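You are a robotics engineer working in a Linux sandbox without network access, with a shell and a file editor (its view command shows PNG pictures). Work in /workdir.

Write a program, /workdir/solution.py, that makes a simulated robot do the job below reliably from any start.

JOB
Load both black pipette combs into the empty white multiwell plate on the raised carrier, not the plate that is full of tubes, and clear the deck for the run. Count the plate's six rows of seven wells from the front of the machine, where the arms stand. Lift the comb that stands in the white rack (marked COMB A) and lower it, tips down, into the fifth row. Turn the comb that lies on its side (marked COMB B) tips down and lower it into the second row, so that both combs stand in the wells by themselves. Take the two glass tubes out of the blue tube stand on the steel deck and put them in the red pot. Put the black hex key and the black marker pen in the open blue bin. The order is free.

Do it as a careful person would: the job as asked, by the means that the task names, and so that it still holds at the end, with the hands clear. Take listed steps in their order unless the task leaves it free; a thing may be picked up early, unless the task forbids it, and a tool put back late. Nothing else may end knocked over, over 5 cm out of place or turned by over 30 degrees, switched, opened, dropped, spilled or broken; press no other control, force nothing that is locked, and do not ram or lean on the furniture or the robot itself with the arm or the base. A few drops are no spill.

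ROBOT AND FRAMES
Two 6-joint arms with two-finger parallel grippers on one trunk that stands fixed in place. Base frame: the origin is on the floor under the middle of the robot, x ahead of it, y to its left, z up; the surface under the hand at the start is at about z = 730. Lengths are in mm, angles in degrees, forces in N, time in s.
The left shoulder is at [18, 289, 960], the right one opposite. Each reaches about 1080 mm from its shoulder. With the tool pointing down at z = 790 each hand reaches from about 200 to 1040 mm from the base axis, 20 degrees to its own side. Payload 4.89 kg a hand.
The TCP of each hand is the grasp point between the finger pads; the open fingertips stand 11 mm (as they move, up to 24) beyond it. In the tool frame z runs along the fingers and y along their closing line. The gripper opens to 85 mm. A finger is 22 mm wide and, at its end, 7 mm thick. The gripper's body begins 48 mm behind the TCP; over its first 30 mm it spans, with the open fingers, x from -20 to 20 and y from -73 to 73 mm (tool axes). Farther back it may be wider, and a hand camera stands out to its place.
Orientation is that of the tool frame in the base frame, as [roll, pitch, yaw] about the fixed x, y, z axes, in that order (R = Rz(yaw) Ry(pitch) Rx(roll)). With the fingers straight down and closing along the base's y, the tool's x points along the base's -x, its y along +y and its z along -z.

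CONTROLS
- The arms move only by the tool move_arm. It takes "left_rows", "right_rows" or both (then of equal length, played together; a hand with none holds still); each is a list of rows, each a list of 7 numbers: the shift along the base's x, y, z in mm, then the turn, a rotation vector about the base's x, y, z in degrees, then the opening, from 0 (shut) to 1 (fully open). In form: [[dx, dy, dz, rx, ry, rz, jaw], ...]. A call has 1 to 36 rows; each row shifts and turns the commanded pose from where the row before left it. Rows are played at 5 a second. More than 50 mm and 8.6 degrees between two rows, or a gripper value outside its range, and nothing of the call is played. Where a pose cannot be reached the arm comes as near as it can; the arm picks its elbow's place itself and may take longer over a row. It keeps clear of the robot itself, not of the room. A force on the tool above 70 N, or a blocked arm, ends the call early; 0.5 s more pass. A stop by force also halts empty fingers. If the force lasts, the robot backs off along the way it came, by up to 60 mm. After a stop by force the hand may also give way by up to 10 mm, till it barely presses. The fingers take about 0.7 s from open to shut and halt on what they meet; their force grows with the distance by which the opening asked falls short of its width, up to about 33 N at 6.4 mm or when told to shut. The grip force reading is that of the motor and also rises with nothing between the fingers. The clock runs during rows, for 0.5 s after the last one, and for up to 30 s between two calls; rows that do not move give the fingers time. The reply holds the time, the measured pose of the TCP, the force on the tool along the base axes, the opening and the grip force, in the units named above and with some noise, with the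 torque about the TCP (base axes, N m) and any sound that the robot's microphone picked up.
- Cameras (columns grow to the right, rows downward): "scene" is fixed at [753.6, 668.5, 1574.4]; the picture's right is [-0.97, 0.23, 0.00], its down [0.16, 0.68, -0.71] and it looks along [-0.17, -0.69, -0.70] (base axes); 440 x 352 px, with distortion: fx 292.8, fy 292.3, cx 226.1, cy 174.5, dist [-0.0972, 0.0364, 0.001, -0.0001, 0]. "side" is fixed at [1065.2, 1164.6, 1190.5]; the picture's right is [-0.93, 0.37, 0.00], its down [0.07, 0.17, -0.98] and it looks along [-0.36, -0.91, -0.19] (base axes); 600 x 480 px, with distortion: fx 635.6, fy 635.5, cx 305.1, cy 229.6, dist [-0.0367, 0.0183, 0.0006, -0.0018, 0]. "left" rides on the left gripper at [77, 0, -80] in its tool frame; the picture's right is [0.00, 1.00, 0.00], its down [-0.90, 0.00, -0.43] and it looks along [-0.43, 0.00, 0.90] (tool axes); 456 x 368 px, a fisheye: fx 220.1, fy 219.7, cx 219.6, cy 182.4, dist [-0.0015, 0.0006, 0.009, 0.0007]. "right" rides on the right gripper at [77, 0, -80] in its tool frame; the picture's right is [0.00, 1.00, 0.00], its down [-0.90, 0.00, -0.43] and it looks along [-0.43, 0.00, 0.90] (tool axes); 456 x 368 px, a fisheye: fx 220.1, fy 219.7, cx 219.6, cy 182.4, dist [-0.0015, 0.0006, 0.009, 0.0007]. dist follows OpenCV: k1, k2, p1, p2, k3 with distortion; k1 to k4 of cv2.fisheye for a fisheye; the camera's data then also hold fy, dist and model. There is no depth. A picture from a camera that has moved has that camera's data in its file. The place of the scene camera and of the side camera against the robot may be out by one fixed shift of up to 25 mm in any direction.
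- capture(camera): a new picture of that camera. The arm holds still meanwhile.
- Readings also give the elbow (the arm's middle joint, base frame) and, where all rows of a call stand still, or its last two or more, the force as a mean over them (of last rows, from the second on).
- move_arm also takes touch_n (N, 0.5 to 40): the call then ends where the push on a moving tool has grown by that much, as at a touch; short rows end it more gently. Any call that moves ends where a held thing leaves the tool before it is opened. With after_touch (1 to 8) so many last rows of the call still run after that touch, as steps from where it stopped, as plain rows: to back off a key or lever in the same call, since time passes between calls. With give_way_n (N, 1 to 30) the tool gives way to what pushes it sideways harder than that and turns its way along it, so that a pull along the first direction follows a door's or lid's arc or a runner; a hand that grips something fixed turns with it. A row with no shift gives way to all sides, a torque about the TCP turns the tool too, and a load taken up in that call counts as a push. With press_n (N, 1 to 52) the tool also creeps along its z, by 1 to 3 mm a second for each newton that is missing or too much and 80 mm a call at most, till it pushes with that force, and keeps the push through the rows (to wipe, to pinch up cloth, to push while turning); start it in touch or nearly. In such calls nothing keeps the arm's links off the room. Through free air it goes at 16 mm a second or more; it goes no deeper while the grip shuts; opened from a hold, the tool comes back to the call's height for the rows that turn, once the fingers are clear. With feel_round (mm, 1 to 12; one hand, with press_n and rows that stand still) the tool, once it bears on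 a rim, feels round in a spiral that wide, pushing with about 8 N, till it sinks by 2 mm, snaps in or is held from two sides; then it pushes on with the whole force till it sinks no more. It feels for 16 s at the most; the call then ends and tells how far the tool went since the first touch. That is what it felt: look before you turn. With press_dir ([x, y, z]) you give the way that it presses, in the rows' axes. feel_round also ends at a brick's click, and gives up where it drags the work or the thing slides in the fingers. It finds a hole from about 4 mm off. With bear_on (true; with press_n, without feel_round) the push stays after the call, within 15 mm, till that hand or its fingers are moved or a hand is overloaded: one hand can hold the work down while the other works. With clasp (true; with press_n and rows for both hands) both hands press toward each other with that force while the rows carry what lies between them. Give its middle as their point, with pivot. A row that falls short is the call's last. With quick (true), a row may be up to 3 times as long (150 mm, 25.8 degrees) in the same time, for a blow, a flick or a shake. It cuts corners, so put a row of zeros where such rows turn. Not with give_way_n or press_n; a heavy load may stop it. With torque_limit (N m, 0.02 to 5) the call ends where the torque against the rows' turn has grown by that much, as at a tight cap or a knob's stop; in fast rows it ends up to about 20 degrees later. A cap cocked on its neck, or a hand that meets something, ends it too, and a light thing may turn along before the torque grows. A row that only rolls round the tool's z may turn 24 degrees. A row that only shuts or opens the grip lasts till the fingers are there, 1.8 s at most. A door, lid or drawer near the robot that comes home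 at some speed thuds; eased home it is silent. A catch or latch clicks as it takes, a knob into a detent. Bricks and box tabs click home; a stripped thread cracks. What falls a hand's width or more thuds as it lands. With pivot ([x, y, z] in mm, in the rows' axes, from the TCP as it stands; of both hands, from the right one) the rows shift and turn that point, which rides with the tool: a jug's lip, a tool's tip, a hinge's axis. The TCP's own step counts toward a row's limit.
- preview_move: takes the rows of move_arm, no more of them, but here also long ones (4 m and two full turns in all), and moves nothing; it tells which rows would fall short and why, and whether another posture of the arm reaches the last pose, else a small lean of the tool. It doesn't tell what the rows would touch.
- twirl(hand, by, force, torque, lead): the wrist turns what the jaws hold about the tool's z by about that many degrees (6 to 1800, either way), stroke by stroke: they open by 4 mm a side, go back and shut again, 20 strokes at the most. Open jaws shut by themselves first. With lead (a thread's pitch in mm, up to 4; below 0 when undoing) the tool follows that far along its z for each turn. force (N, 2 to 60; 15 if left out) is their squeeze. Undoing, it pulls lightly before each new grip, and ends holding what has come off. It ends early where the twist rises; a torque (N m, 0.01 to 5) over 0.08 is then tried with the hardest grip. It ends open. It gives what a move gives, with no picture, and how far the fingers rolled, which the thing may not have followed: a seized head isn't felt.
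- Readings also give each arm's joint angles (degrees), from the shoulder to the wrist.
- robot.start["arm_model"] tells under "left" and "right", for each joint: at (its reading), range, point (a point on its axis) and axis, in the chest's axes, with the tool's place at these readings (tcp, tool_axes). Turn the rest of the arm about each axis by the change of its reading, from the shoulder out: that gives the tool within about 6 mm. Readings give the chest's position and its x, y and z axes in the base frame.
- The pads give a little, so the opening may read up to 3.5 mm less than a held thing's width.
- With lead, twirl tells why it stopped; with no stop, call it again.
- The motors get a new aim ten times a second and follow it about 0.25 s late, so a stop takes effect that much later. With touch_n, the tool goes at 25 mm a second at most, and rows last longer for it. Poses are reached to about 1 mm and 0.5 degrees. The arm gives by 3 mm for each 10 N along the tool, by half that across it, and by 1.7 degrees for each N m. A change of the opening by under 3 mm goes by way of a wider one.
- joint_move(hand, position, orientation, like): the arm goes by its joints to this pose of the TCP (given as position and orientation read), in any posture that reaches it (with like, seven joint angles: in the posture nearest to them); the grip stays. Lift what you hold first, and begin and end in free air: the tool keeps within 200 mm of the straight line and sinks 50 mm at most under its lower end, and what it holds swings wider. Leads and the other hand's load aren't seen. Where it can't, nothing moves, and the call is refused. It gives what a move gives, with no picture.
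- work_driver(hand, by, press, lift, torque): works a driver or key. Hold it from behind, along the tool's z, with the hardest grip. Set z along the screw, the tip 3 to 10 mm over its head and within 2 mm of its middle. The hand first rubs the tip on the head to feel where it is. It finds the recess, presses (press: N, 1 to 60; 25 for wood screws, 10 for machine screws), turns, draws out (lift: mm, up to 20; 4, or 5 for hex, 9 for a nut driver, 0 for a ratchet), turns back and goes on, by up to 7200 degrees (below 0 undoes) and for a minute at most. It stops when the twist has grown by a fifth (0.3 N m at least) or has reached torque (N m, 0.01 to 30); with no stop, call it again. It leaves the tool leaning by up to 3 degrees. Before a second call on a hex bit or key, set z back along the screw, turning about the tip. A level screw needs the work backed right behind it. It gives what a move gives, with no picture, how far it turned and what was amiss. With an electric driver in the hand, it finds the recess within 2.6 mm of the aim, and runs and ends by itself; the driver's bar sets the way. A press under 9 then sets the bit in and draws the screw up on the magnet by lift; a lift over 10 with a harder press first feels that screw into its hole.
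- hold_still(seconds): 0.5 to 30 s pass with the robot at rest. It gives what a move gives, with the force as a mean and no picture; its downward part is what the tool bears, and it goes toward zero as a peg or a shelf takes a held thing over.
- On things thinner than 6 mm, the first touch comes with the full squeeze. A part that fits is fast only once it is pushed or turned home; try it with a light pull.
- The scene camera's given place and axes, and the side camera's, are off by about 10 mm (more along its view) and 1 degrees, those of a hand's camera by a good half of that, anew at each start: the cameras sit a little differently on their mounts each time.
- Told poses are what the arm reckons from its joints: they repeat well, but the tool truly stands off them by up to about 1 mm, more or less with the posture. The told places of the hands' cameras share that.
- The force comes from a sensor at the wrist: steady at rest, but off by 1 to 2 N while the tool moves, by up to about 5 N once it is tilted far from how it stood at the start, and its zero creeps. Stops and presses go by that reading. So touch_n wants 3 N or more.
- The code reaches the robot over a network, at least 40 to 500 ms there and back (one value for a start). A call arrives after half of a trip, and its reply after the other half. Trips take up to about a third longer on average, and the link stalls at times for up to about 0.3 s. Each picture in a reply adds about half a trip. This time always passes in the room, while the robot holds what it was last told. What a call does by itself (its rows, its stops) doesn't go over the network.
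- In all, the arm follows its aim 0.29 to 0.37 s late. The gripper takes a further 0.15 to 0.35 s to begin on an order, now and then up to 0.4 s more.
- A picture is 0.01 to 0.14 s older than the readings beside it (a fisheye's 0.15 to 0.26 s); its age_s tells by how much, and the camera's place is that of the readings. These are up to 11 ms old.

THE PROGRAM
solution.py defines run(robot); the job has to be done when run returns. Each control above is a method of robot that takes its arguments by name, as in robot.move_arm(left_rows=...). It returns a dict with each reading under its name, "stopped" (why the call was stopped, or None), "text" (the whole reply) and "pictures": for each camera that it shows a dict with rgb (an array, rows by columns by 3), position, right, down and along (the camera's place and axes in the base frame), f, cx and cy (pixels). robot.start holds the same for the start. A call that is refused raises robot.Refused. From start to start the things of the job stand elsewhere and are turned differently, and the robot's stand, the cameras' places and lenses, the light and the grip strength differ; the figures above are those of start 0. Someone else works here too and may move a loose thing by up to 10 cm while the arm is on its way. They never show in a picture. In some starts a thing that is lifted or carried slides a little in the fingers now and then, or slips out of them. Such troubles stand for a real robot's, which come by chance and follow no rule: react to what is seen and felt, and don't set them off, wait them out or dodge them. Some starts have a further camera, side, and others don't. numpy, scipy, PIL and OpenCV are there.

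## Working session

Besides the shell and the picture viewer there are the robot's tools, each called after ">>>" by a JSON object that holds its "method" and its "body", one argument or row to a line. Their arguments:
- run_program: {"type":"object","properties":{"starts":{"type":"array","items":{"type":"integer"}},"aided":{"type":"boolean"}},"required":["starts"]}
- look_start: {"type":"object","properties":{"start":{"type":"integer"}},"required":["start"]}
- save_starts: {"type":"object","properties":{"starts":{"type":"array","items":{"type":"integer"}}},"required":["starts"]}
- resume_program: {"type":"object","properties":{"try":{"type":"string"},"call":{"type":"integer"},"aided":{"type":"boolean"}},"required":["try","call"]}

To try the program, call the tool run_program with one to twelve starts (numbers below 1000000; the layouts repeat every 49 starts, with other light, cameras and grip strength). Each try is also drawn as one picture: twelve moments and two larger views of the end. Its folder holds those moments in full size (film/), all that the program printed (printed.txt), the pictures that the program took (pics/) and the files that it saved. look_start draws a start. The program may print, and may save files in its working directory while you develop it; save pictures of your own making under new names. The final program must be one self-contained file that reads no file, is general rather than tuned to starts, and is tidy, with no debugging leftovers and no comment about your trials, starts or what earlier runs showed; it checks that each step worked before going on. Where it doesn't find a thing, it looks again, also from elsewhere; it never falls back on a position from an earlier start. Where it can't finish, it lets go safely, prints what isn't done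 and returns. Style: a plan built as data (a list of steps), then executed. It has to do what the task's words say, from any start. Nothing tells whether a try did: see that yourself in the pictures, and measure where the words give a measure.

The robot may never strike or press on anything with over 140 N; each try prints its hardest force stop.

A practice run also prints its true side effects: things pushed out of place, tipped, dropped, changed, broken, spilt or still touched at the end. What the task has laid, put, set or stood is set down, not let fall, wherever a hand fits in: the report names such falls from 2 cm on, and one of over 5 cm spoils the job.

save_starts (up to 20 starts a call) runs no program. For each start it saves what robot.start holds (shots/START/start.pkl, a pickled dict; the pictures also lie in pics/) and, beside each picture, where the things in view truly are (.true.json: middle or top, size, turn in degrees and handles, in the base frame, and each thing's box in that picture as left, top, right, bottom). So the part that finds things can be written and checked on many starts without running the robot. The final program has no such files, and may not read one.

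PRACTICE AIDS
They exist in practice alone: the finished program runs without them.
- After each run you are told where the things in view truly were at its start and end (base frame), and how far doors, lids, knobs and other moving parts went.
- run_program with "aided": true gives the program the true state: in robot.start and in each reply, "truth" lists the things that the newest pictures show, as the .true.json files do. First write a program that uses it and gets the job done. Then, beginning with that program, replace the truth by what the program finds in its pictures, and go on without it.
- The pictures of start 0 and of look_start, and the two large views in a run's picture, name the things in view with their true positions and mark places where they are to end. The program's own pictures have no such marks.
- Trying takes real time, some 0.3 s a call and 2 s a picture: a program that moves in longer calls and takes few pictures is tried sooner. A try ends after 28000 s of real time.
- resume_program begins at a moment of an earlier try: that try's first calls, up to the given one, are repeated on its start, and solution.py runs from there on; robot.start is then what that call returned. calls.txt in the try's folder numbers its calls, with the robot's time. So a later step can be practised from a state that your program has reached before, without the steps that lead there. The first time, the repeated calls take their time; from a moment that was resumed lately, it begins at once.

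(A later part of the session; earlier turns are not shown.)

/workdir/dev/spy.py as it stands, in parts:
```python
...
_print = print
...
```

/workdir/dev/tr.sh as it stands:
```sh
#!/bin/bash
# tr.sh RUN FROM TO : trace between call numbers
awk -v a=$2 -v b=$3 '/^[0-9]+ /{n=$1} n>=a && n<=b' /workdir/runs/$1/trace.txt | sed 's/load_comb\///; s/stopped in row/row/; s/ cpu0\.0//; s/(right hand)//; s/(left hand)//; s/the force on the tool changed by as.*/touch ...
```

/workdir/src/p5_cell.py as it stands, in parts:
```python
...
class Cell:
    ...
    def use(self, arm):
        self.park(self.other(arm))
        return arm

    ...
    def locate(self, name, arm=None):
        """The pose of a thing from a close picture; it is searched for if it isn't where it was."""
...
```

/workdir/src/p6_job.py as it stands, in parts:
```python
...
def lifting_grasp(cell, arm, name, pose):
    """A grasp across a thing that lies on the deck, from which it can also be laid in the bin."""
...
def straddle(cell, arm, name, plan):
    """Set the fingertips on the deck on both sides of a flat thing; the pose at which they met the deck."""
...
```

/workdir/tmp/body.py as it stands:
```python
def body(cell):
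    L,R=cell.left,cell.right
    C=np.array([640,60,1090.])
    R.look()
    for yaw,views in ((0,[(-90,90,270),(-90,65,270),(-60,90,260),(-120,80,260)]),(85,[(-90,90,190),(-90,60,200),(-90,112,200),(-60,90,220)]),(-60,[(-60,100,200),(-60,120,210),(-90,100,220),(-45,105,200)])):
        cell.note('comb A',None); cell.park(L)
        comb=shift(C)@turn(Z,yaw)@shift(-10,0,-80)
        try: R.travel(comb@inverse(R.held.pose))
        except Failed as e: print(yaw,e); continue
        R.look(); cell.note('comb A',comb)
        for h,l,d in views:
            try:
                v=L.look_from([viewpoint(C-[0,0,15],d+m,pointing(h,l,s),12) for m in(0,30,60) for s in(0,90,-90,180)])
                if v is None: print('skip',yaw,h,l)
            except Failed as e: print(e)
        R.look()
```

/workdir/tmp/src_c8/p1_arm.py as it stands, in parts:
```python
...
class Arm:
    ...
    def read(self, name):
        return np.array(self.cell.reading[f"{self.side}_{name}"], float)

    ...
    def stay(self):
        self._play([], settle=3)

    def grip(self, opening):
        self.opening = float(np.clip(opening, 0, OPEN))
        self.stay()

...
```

```bash
cd /workdir && for r in 035_start219 035_start221 035_start217 035_start218; do echo == $r; grep -E "straddle/press|seat_key|take/grip" runs/$r/trace.txt | awk '{for(i=1;i<=NF;i++) if($i ~ /^gap/){g=$i; f=$(i+1)}; sub(/gap/,"",g); if($0 ~ /press/) printf "\n%s %s: ", $1, g; else printf "%s/%s ", g, f}'; echo; done; dev/tr.sh 035_start219 40 100 170 | grep -v "note\|accept\|spot\|PIC" | grep -E "carry|over|lower|put_back|##"
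```

```text
== 035_start219

9 14.1: 6.3/g6.0 6.3/g6.1 5.7/g6.0 5.7/g6.1 
42 15.3: 6.3/g7.3 6.3/g7.4 5.7/g6.8 5.7/g6.2 
76 14.7: 6.3/g8.2 6.3/g7.9 5.7/g7.4 5.7/g7.4 
106 14.7: 6.3/g7.7 6.0/g7.8 5.7/g6.6 5.7/g7.2 
122 14.7: 6.3/g7.5 6.3/g7.4 5.7/g7.7 5.7/g6.8 
138 14.7: 6.0/g40.8 
148 14.1: 6.3/g8.2 6.0/g8.2 6.0/g7.8 5.7/g7.1 5.7/g7.3 5.7/g7.4 
165 14.7: 6.3/g40.1 5.7/g39.4 5.7/g39.1 5.7/g39.0 
197 14.7: 6.3/g8.0 6.0/g7.8 6.0/g6.8 5.7/g7.8 5.7/g6.3 5.7/g6.8 
== 035_start221

15 14.0: 5.9/g6.3 
25 14.0: 6.5/g8.9 6.5/g8.7 5.7/g7.7 5.7/g8.0 
57 14.9: 6.5/g36.2 5.7/g35.4 5.7/g35.7 5.7/g35.8 
90 14.9: 6.5/g8.6 5.7/g7.7 5.7/g8.1 5.7/g7.4 
123 14.9: 6.5/g29.6 5.7/g28.6 5.7/g29.3 5.7/g28.6 
154 14.9: 6.5/g37.2 5.7/g36.6 5.7/g36.3 5.7/g36.3 
185 14.9: 6.5/g37.5 5.7/g37.3 5.7/g36.5 5.7/g36.8 
218 14.9: 6.5/g8.6 5.9/g7.5 5.7/g7.6 5.7/g7.5 
252 14.9: 6.5/g36.5 5.7/g36.0 5.7/g36.1 5.7/g35.6 
== 035_start217

9 15.0: 6.5/g39.9 5.4/g39.0 5.4/g39.6 5.4/g39.3 
40 15.0: 6.5/g7.9 5.4/g8.1 5.4/g7.1 5.4/g7.4 
70 15.0: 6.5/g39.5 5.4/g39.0 5.4/g38.9 5.4/g39.3 
100 15.0: 6.5/g8.1 6.5/g7.6 5.4/g7.5 5.4/g7.7 
130 15.3: 6.5/g7.2 6.5/g6.9 5.4/g6.3 5.4/g6.0 
160 15.0: 6.5/g8.0 6.1/g7.0 5.4/g7.4 5.4/g7.1 
190 14.3: 6.5/g41.5 5.4/g41.2 5.4/g40.3 5.4/g40.7 
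223 15.0: 6.5/g40.2 5.4/g39.4 5.4/g39.5 5.4/g39.7 
== 035_start218

10 14.4: 6.5/g10.1 5.7/g9.0 5.7/g9.3 5.7/g9.0 
44 14.8: 6.5/g4.8 6.5/g3.1 6.5/g4.5 6.5/g4.1 6.5/g4.3 6.5/g4.3 6.5/g4.6 6.5/g4.6 
80 15.2: 6.5/g4.2 6.5/g4.2 6.5/g3.8 6.5/g3.7 6.5/g4.0 6.5/g4.0 6.5/g3.8 6.5/g3.7 
47 t138 r body/carry n8 -> [460.6 -138.2 851.4] F[0.1 -0.7 -0.9] T[0.08 0.03 -0.04] gap5.7 g7.1
48 t147 r body/over/arrive/travel n36 -> [465.7 91.8 953.3] F[0.4 -0.6 -1.0] T[0.09 0.04 -0.04] gap5.7 g7.2
49 t150 r body/over/arrive/travel n9 -> [444.3 144.2 978.8] F[0.5 -0.4 -0.7] T[0.07 0.06 -0.02] gap5.7 g6.9
50 t152 r body/over/arrive/travel n7 -> [443.8 144.7 909.1] F[0.4 0.0 -0.5] T[-0.02 0.08 -0.02] gap5.7 g6.6
52 t159 r body/lower/feel n29 -> [444.0 144.9 769.7] F[0.6 -0.2 -0.5] T[0.02 0.1 -0.01] gap5.7 g6.8
53 t162 r body/lower/feel n11 -> [444.4 145.0 758.3] F[0.3 -0.4 0.4] T[0.07 0.03 -0.02] gap5.7 g6.9 STOP row 11 : touch
54 t166 r body/put_back/line n13 -> [443.8 144.4 909.1] F[0.4 -0.4 -0.3] T[0.05 0.05 -0.06] gap5.7 g6.1
55 t174 r body/put_back/travel n36 -> [471.5 -89.9 926.6] F[0.3 0.0 -0.6] T[-0.02 0.06 -0.04] gap5.7 g6.6
56 t177 r body/put_back/travel n9 -> [460.6 -137.6 924.0] F[0.5 -0.2 -0.6] T[0.02 0.08 -0.03] gap5.7 g6.4
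57 t179 r body/put_back/travel n7 -> [461.0 -137.4 853.9] F[0.0 -0.7 -0.8] T[0.1 0.01 -0.05] gap5.7 g6.7
58 t181 r body/put_back/feel n4 -> [460.4 -138.2 841.8] F[0.5 0.0 -0.4] T[-0.02 0.06 -0.01] gap5.7 g6.4
59 t182 r body/put_back/feel n4 -> [461.0 -137.7 829.1] F[0.4 -0.3 -0.7] T[0.04 0.06 -0.03] gap5.7 g6.7
60 t184 r body/put_back/feel n4 -> [461.3 -137.4 816.4] F[0.4 0.1 -0.9] T[-0.02 0.04 -0.01] gap5.7 g6.9
61 t186 r body/put_back/feel n4 -> [460.6 -138.2 804.3] F[0.5 -0.1 -1.0] T[0.01 0.08 -0.02] gap5.7 g7.2
62 t187 r body/put_back/feel n4 -> [460.8 -137.9 791.1] F[0.4 -0.3 -0.5] T[0.03 0.05 -0.03] gap5.7 g5.9
63 t189 r body/put_back/feel n4 -> [461.3 -137.8 779.1] F[0.2 0.0 -0.4] T[0.0 0.05 -0.02] gap5.7 g6.4
64 t191 r body/put_back/feel n4 -> [461.5 -137.7 767.2] F[0.4 -0.2 0.1] T[0.01 0.08 -0.03] gap0.0 g22.4 STOP row 4 : the held thing left the tool; the comma
65 t194 r body/recover/line n9 -> [460.9 -137.8 857.3] F[0.3 -0.5 -0.7] T[0.07 0.04 -0.05] gap0.0 g34.4
81 t240 r body/carry n8 -> [465.5 -142.0 851.0] F[0.3 -0.1 -0.8] T[0.0 0.07 -0.04] gap5.7 g6.1
82 t249 r body/over/arrive/travel n36 -> [467.3 92.4 953.8] F[0.2 -0.4 -0.9] T[0.06 0.04 0.0] gap5.7 g6.9
83 t252 r body/over/arrive/travel n9 -> [444.2 145.4 979.6] F[0.1 -0.6 -0.9] T[0.07 0.0 -0.03] gap5.7 g7.5
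84 t254 r body/over/arrive/travel n7 -> [444.5 144.7 909.0] F[0.3 0.0 -0.8] T[-0.01 0.04 -0.01] gap5.7 g7.2
86 t256 r body/over/trim n4 -> [444.6 144.7 908.9] F[0.3 0.0 -1.0] T[-0.01 0.05 -0.01] gap5.7 g7.0
87 t263 r body/lower/feel n28 -> [444.3 144.3 769.4] F[0.2 0.1 -0.6] T[-0.04 0.03 -0.02] gap5.7 g6.8
88 t266 r body/lower/feel n11 -> [444.4 144.6 758.2] F[0.2 -0.1 0.1] T[0.01 0.03 -0.03] gap5.7 g7.1 STOP row 11 : touch
89 t269 r body/put_back/line n13 -> [444.4 144.0 908.7] F[0.3 -0.3 -1.1] T[0.03 0.05 -0.03] gap5.7 g7.4
90 t278 r body/put_back/travel n36 -> [476.2 -91.8 926.8] F[0.5 -0.1 -0.9] T[0.03 0.08 -0.03] gap5.7 g7.3
91 t280 r body/put_back/travel n9 -> [466.0 -140.3 924.9] F[0.1 -0.3 -0.5] T[0.04 0.04 -0.01] gap5.7 g6.7
92 t283 r body/put_back/travel n7 -> [465.8 -141.0 853.4] F[-0.3 -0.2 -1.1] T[0.03 -0.04 -0.03] gap5.7 g7.0
93 t284 r body/put_back/feel n3 -> [466.2 -140.7 842.2] F[0.1 -0.2 -0.4] T[0.04 0.01 -0.02] gap5.7 g6.9
94 t286 r body/put_back/feel n4 -> [465.7 -140.7 828.7] F[0.1 -0.3 -0.9] T[0.01 0.02 -0.01] gap5.7 g7.1
95 t288 r body/put_back/feel n4 -> [466.4 -140.6 817.4] F[0.1 -0.1 -0.3] T[-0.01 0.03 -0.02] gap0.0 g34.9 STOP row 4 : the held thing left the tool; the comma
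96 t291 r body/recover/line n9 -> [465.8 -141.1 907.6] F[0.3 -0.3 -0.8] T[0.04 0.04 -0.04] gap0.0 g34.6
```

```bash
cd /workdir && cat > tmp/kb.py <<'E'

def body(cell):
    arm = cell.use(cell.right); name = 'key'
    st = lambda: f"{arm.gap:.1f}/{float(arm.read('grasp_force')):.0f}"
    cell.locate('key', arm)
    touch = straddle(cell, arm, name, lambda pose: lifting_grasp(cell, arm, name, pose))
    for pre in (0, 9.0):
      for opening in (4.2, 4.6, 5.0, 5.3, 5.6, 5.9):
        out = f'pre{pre} {opening}:'
        for k in range(4):
            try:
                if pre: arm.grip(pre)
                arm.grip(opening); out += '  ' + st()
                arm.grip(0); out += '>' + st()
                if k == 3: arm.stay(); arm.stay(); out += '>' + st()
                arm.grip(14.5)
            except Failed as e: out += ' !' 
        _print(out)
E
python3 dev/key.py tmp/kb.py 032_start219 032_start222 032_start218 032_start217 032_start224 032_start221
```

```text
(no output)
```

>>> {"method": "run_program", "body": {
  "starts": [219,218],
  "aided": true
}}

```text
start 219: the program ran to its end; ended at 384 s after 200 calls; force stops 0; side effects: none; picture: runs/036_start219/film.png
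truly, at the start (base frame, mm): pipette comb middle [650.0, 340.0, 815.0], turned -90.0 degrees; left plate fifth row top [926.0, -183.0, 964.0], turned -90.0 degrees; pipette comb middle [915.0, 91.0, 751.0], turned -82.0 degrees; left plate second row top [835.0, -183.0, 964.0], turned -90.0 degrees; glass tube middle [650.0, -236.0, 788.0], turned -90.0 degrees; reject pot middle [430.0, -524.0, 773.0], turned 127.0 degrees; glass tube middle [650.0, -308.0, 788.0], turned -90.0 degrees; hex key middle [478.0, -128.0, 732.0], turned -105.0 degrees; parts bin middle [445.0, 145.0, 792.0], turned 102.0 degrees; marker pen middle [471.0, -282.0, 739.0], turned 106.0 degrees; glass tube middle [805.0, -378.0, 955.0], turned -90.0 degrees; glass tube middle [805.0, -350.0, 955.0], turned -90.0 degrees; glass tube middle [805.0, -407.0, 955.0], turned -90.0 degrees; glass tube middle [805.0, -435.0, 955.0], turned -90.0 degrees; glass tube middle [805.0, -464.0, 955.0], turned -90.0 degrees; glass tube middle [805.0, -492.0, 955.0], turned -90.0 degrees
truly, at the end (base frame, mm): pipette comb middle [650.0, 340.0, 815.0], turned -90.0 degrees; left plate fifth row top [926.0, -183.0, 964.0], turned -90.0 degrees; pipette comb middle [915.0, 91.0, 751.0], turned -82.0 degrees; left plate second row top [835.0, -183.0, 964.0], turned -90.0 degrees; glass tube middle [650.0, -236.0, 788.0], turned -90.0 degrees; reject pot middle [430.0, -524.0, 773.0], turned 127.0 degrees; glass tube middle [650.0, -308.0, 788.0], turned -90.0 degrees; hex key middle [497.0, -134.0, 732.0], turned -114.0 degrees; parts bin middle [445.0, 145.0, 792.0], turned 102.0 degrees; marker pen middle [471.0, -282.0, 739.0], turned 106.0 degrees; blue tube stand middle [650.0, -310.0, 755.0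], turned -90.0 degrees; lint-free wipe middle [675.0, 87.0, 731.0], its own corners [[602.0, 166.0, 731.0], [598.0, 18.0, 732.0], [745.0, 11.0, 731.0], [749.0, 158.0, 731.0]], 100% lying open; middle left machine door middle [368.0, -260.0, 407.0], turned to 0.0 degrees (shut 0.0, open 100.0); spray bottle trigger middle [636.0, 802.0, 955.0], turned to -0.0 degrees (shut 0.0, open 20.0)
truly, parts that move: spray bottle trigger turns from 0 (shut) to 20 (open) degrees: -0 at the start, -0 to -0 on the way, -0 at the end; middle left machine door turns from 0 (shut) to 100 (open) degrees: 0 at the start, 0 to 0 on the way, 0 at the end
pre0 4.2:  6.3/41>6.3/42  6.3/42>6.3/41  6.3/42>6.3/42  6.3/41>6.3/41>6.3/41
pre0 4.6:  6.3/8>6.3/8  6.3/8>6.3/8  6.3/8>6.3/8  6.3/8>6.3/8>6.3/8
pre0 5.0:  6.3/40>6.3/39  6.3/40>6.3/40  6.3/40>6.3/39  6.3/40>6.3/40>6.3/40
pre0 5.3:  6.3/1>6.3/41  6.3/1>6.3/42  6.3/1>6.3/42  6.3/0>6.3/42>6.3/42
pre0 5.6:  6.0/0 !  6.0/0>0.0/34  6.0/0>0.0/34  6.0/0>0.0/34>0.0/35
pre0 5.9:  6.0/0>0.0/35  6.0/0>0.0/34  6.0/0>0.0/34  6.0/0>0.0/35>0.0/35
pre9.0 4.2:  3.6/0>0.0/34  3.9/0>0.0/35  3.9/0>0.0/35  3.9/0>0.0/35>0.0/35
pre9.0 4.6:  3.9/0>0.0/34  3.9/0>0.0/35  5.1/0>0.0/33  3.6/0>0.0/34>0.0/35
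pre9.0 5.0:  5.7/0>0.0/35  5.7/0>0.0/34  4.5/0>0.0/34  4.5/0>0.0/34>0.0/35
pre9.0 5.3:  4.5/0>0.0/35  6.0/0>0.0/33  4.5/0>0.0/35  5.7/0>0.0/34>0.0/34
pre9.0 5.6:  6.0/0>0.0/34  5.7/0>0.0/35  6.0/0>0.0/35  6.0/0>0.0/32>0.0/32
pre9.0 5.9:  6.3/0>0.0/31  6.3/0>0.0/31  6.0/0>0.0/35  6.0/0>0.0/35>0.0/34

start 218: the program ran to its end; ended at 436 s after 202 calls; force stops 0; side effects: none; picture: runs/036_start218/film.png
truly, at the start (base frame, mm): pipette comb middle [650.0, 390.0, 815.0], turned -90.0 degrees; left plate fifth row top [926.0, -133.0, 964.0], turned -90.0 degrees; pipette comb middle [915.0, 141.0, 751.0], turned -82.0 degrees; left plate second row top [835.0, -133.0, 964.0], turned -90.0 degrees; glass tube middle [650.0, -186.0, 788.0], turned -90.0 degrees; reject pot middle [447.0, -490.0, 773.0], turned -139.0 degrees; glass tube middle [650.0, -258.0, 788.0], turned -90.0 degrees; hex key middle [560.0, 49.0, 732.0], turned 93.0 degrees; parts bin middle [417.0, 233.0, 792.0], turned 5.0 degrees; marker pen middle [409.0, -164.0, 739.0], turned -66.0 degrees; glass tube middle [805.0, -300.0, 955.0], turned -90.0 degrees; glass tube middle [805.0, -328.0, 955.0], turned -90.0 degrees; glass tube middle [805.0, -357.0, 955.0], turned -90.0 degrees; glass tube middle [805.0, -385.0, 955.0], turned -90.0 degrees; glass tube middle [836.0, -300.0, 955.0], turned -90.0 degrees; glass tube middle [836.0, -329.0, 955.0], turned -90.0 degrees
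truly, at the end (base frame, mm): pipette comb middle [650.0, 390.0, 815.0], turned -90.0 degrees; left plate fifth row top [926.0, -133.0, 964.0], turned -90.0 degrees; pipette comb middle [915.0, 141.0, 751.0], turned -82.0 degrees; left plate second row top [835.0, -133.0, 964.0], turned -90.0 degrees; glass tube middle [650.0, -186.0, 788.0], turned -90.0 degrees; reject pot middle [447.0, -490.0, 773.0], turned -139.0 degrees; glass tube middle [650.0, -258.0, 788.0], turned -90.0 degrees; hex key middle [561.0, 49.0, 732.0], turned 93.0 degrees; parts bin middle [417.0, 233.0, 792.0], turned 5.0 degrees; marker pen middle [409.0, -164.0, 739.0], turned -66.0 degrees; lint-free wipe middle [675.0, 137.0, 731.0], its own corners [[602.0, 216.0, 731.0], [598.0, 68.0, 732.0], [745.0, 61.0, 731.0], [749.0, 208.0, 731.0]], 100% lying open; blue tube stand middle [650.0, -260.0, 755.0], turned -90.0 degrees; multiwell plate middle [881.0, -133.0, 989.0], turned -90.0 degrees; lift column middle [881.0, -259.0, 720.0], slid to -0.0 (shut 0.0, open 120.0)
truly, parts that move: lift column slides from 0 (shut) to 120 (open) mm: -0 at the start, -0 to -0 on the way, -0 at the end
pre0 4.2:  6.5/22>6.5/22  6.5/5>6.5/5  6.5/4>6.5/5  6.5/4>6.5/5>6.5/5
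pre0 4.6:  6.5/4>6.5/5  6.5/4>6.5/5  6.5/4>6.5/4  6.5/4>6.5/4>6.5/4
pre0 5.0:  6.5/4>6.5/5  6.5/4>6.5/4  6.5/5>6.5/5  6.5/5>6.5/4>6.5/5
pre0 5.3:  6.5/0>6.5/23  6.5/0>6.5/23  6.5/1>6.5/22  6.5/21>6.5/21>6.5/22
pre0 5.6:  6.5/0>6.5/23  6.5/1>6.5/23  6.5/0>6.5/23  6.5/0>6.5/23>6.5/23
pre0 5.9:  6.5/0>6.5/23  6.5/1>6.5/23  6.5/1>6.5/22  6.5/1>6.5/23>6.5/23
pre9.0 4.2:  6.5/4>6.5/5  6.5/5>6.5/4  6.5/5>6.5/4  6.5/23>6.5/23>6.5/22
pre9.0 4.6:  6.5/5>6.5/4  6.5/4>6.5/5  6.5/22>6.5/22  6.5/5>6.5/22>6.5/23
pre9.0 5.0:  6.5/21>6.5/21  6.5/2>6.5/2  6.5/4>6.5/4  6.5/4>6.5/22>6.5/23
pre9.0 5.3:  6.5/1>6.5/23  6.5/21>6.5/21  6.5/1>6.5/23  6.5/22>6.5/22>6.5/21
pre9.0 5.6:  20.1/0>6.5/23  6.5/1>6.5/23  6.5/0>6.5/23  6.5/0>6.5/23>6.5/23
pre9.0 5.9:  6.5/0>6.5/23  6.5/3>6.5/2  6.5/2>6.5/23  6.5/0>6.5/23>6.5/22
```

```bash
cd /workdir && cat mk.sh && ls src dev && wc -l src/*.py
```

```text
#!/bin/bash
cd /workdir; cat src/p[0-9]_*.py "$@" > solution.py; python3 -m py_compile solution.py && wc -l solution.py
dev:
a1.py
a2.py
a3.py
a4.py
a5.py
a6.py
a7.py
a8.py
a9.py
b1.py
base.py
c1.py
c10.py
c11.py
c2.py
c3.py
c4.py
c5.py
c6.py
c7.py
c8.py
c9.py
collect.py
d1.py
d2.py
d3.py
drop.py
e1.py
e2.py
e3.py
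e4.py
e5.py
fp.py
fp2.py
heldset.py
heldtest.py
key.py
kin.py
lib.py
m2.py
m3.py
m4.py
m5.py
meas.py
mock.py
mont.py
pics.py
resume.py
resume2.py
skip.py
spy.py
sub.py
t1.py
t2.py
t3.py
t4.py
tab.py
tr.sh
truth.py
up.py
vis.py

src:
p0_head.py
p1_arm.py
p2_view.py
p3_shape.py
p4_things.py
p5_cell.py
p6_job.py
  140 src/p0_head.py
  310 src/p1_arm.py
  218 src/p2_view.py
  196 src/p3_shape.py
  181 src/p4_things.py
  287 src/p5_cell.py
  695 src/p6_job.py
 2027 total
```

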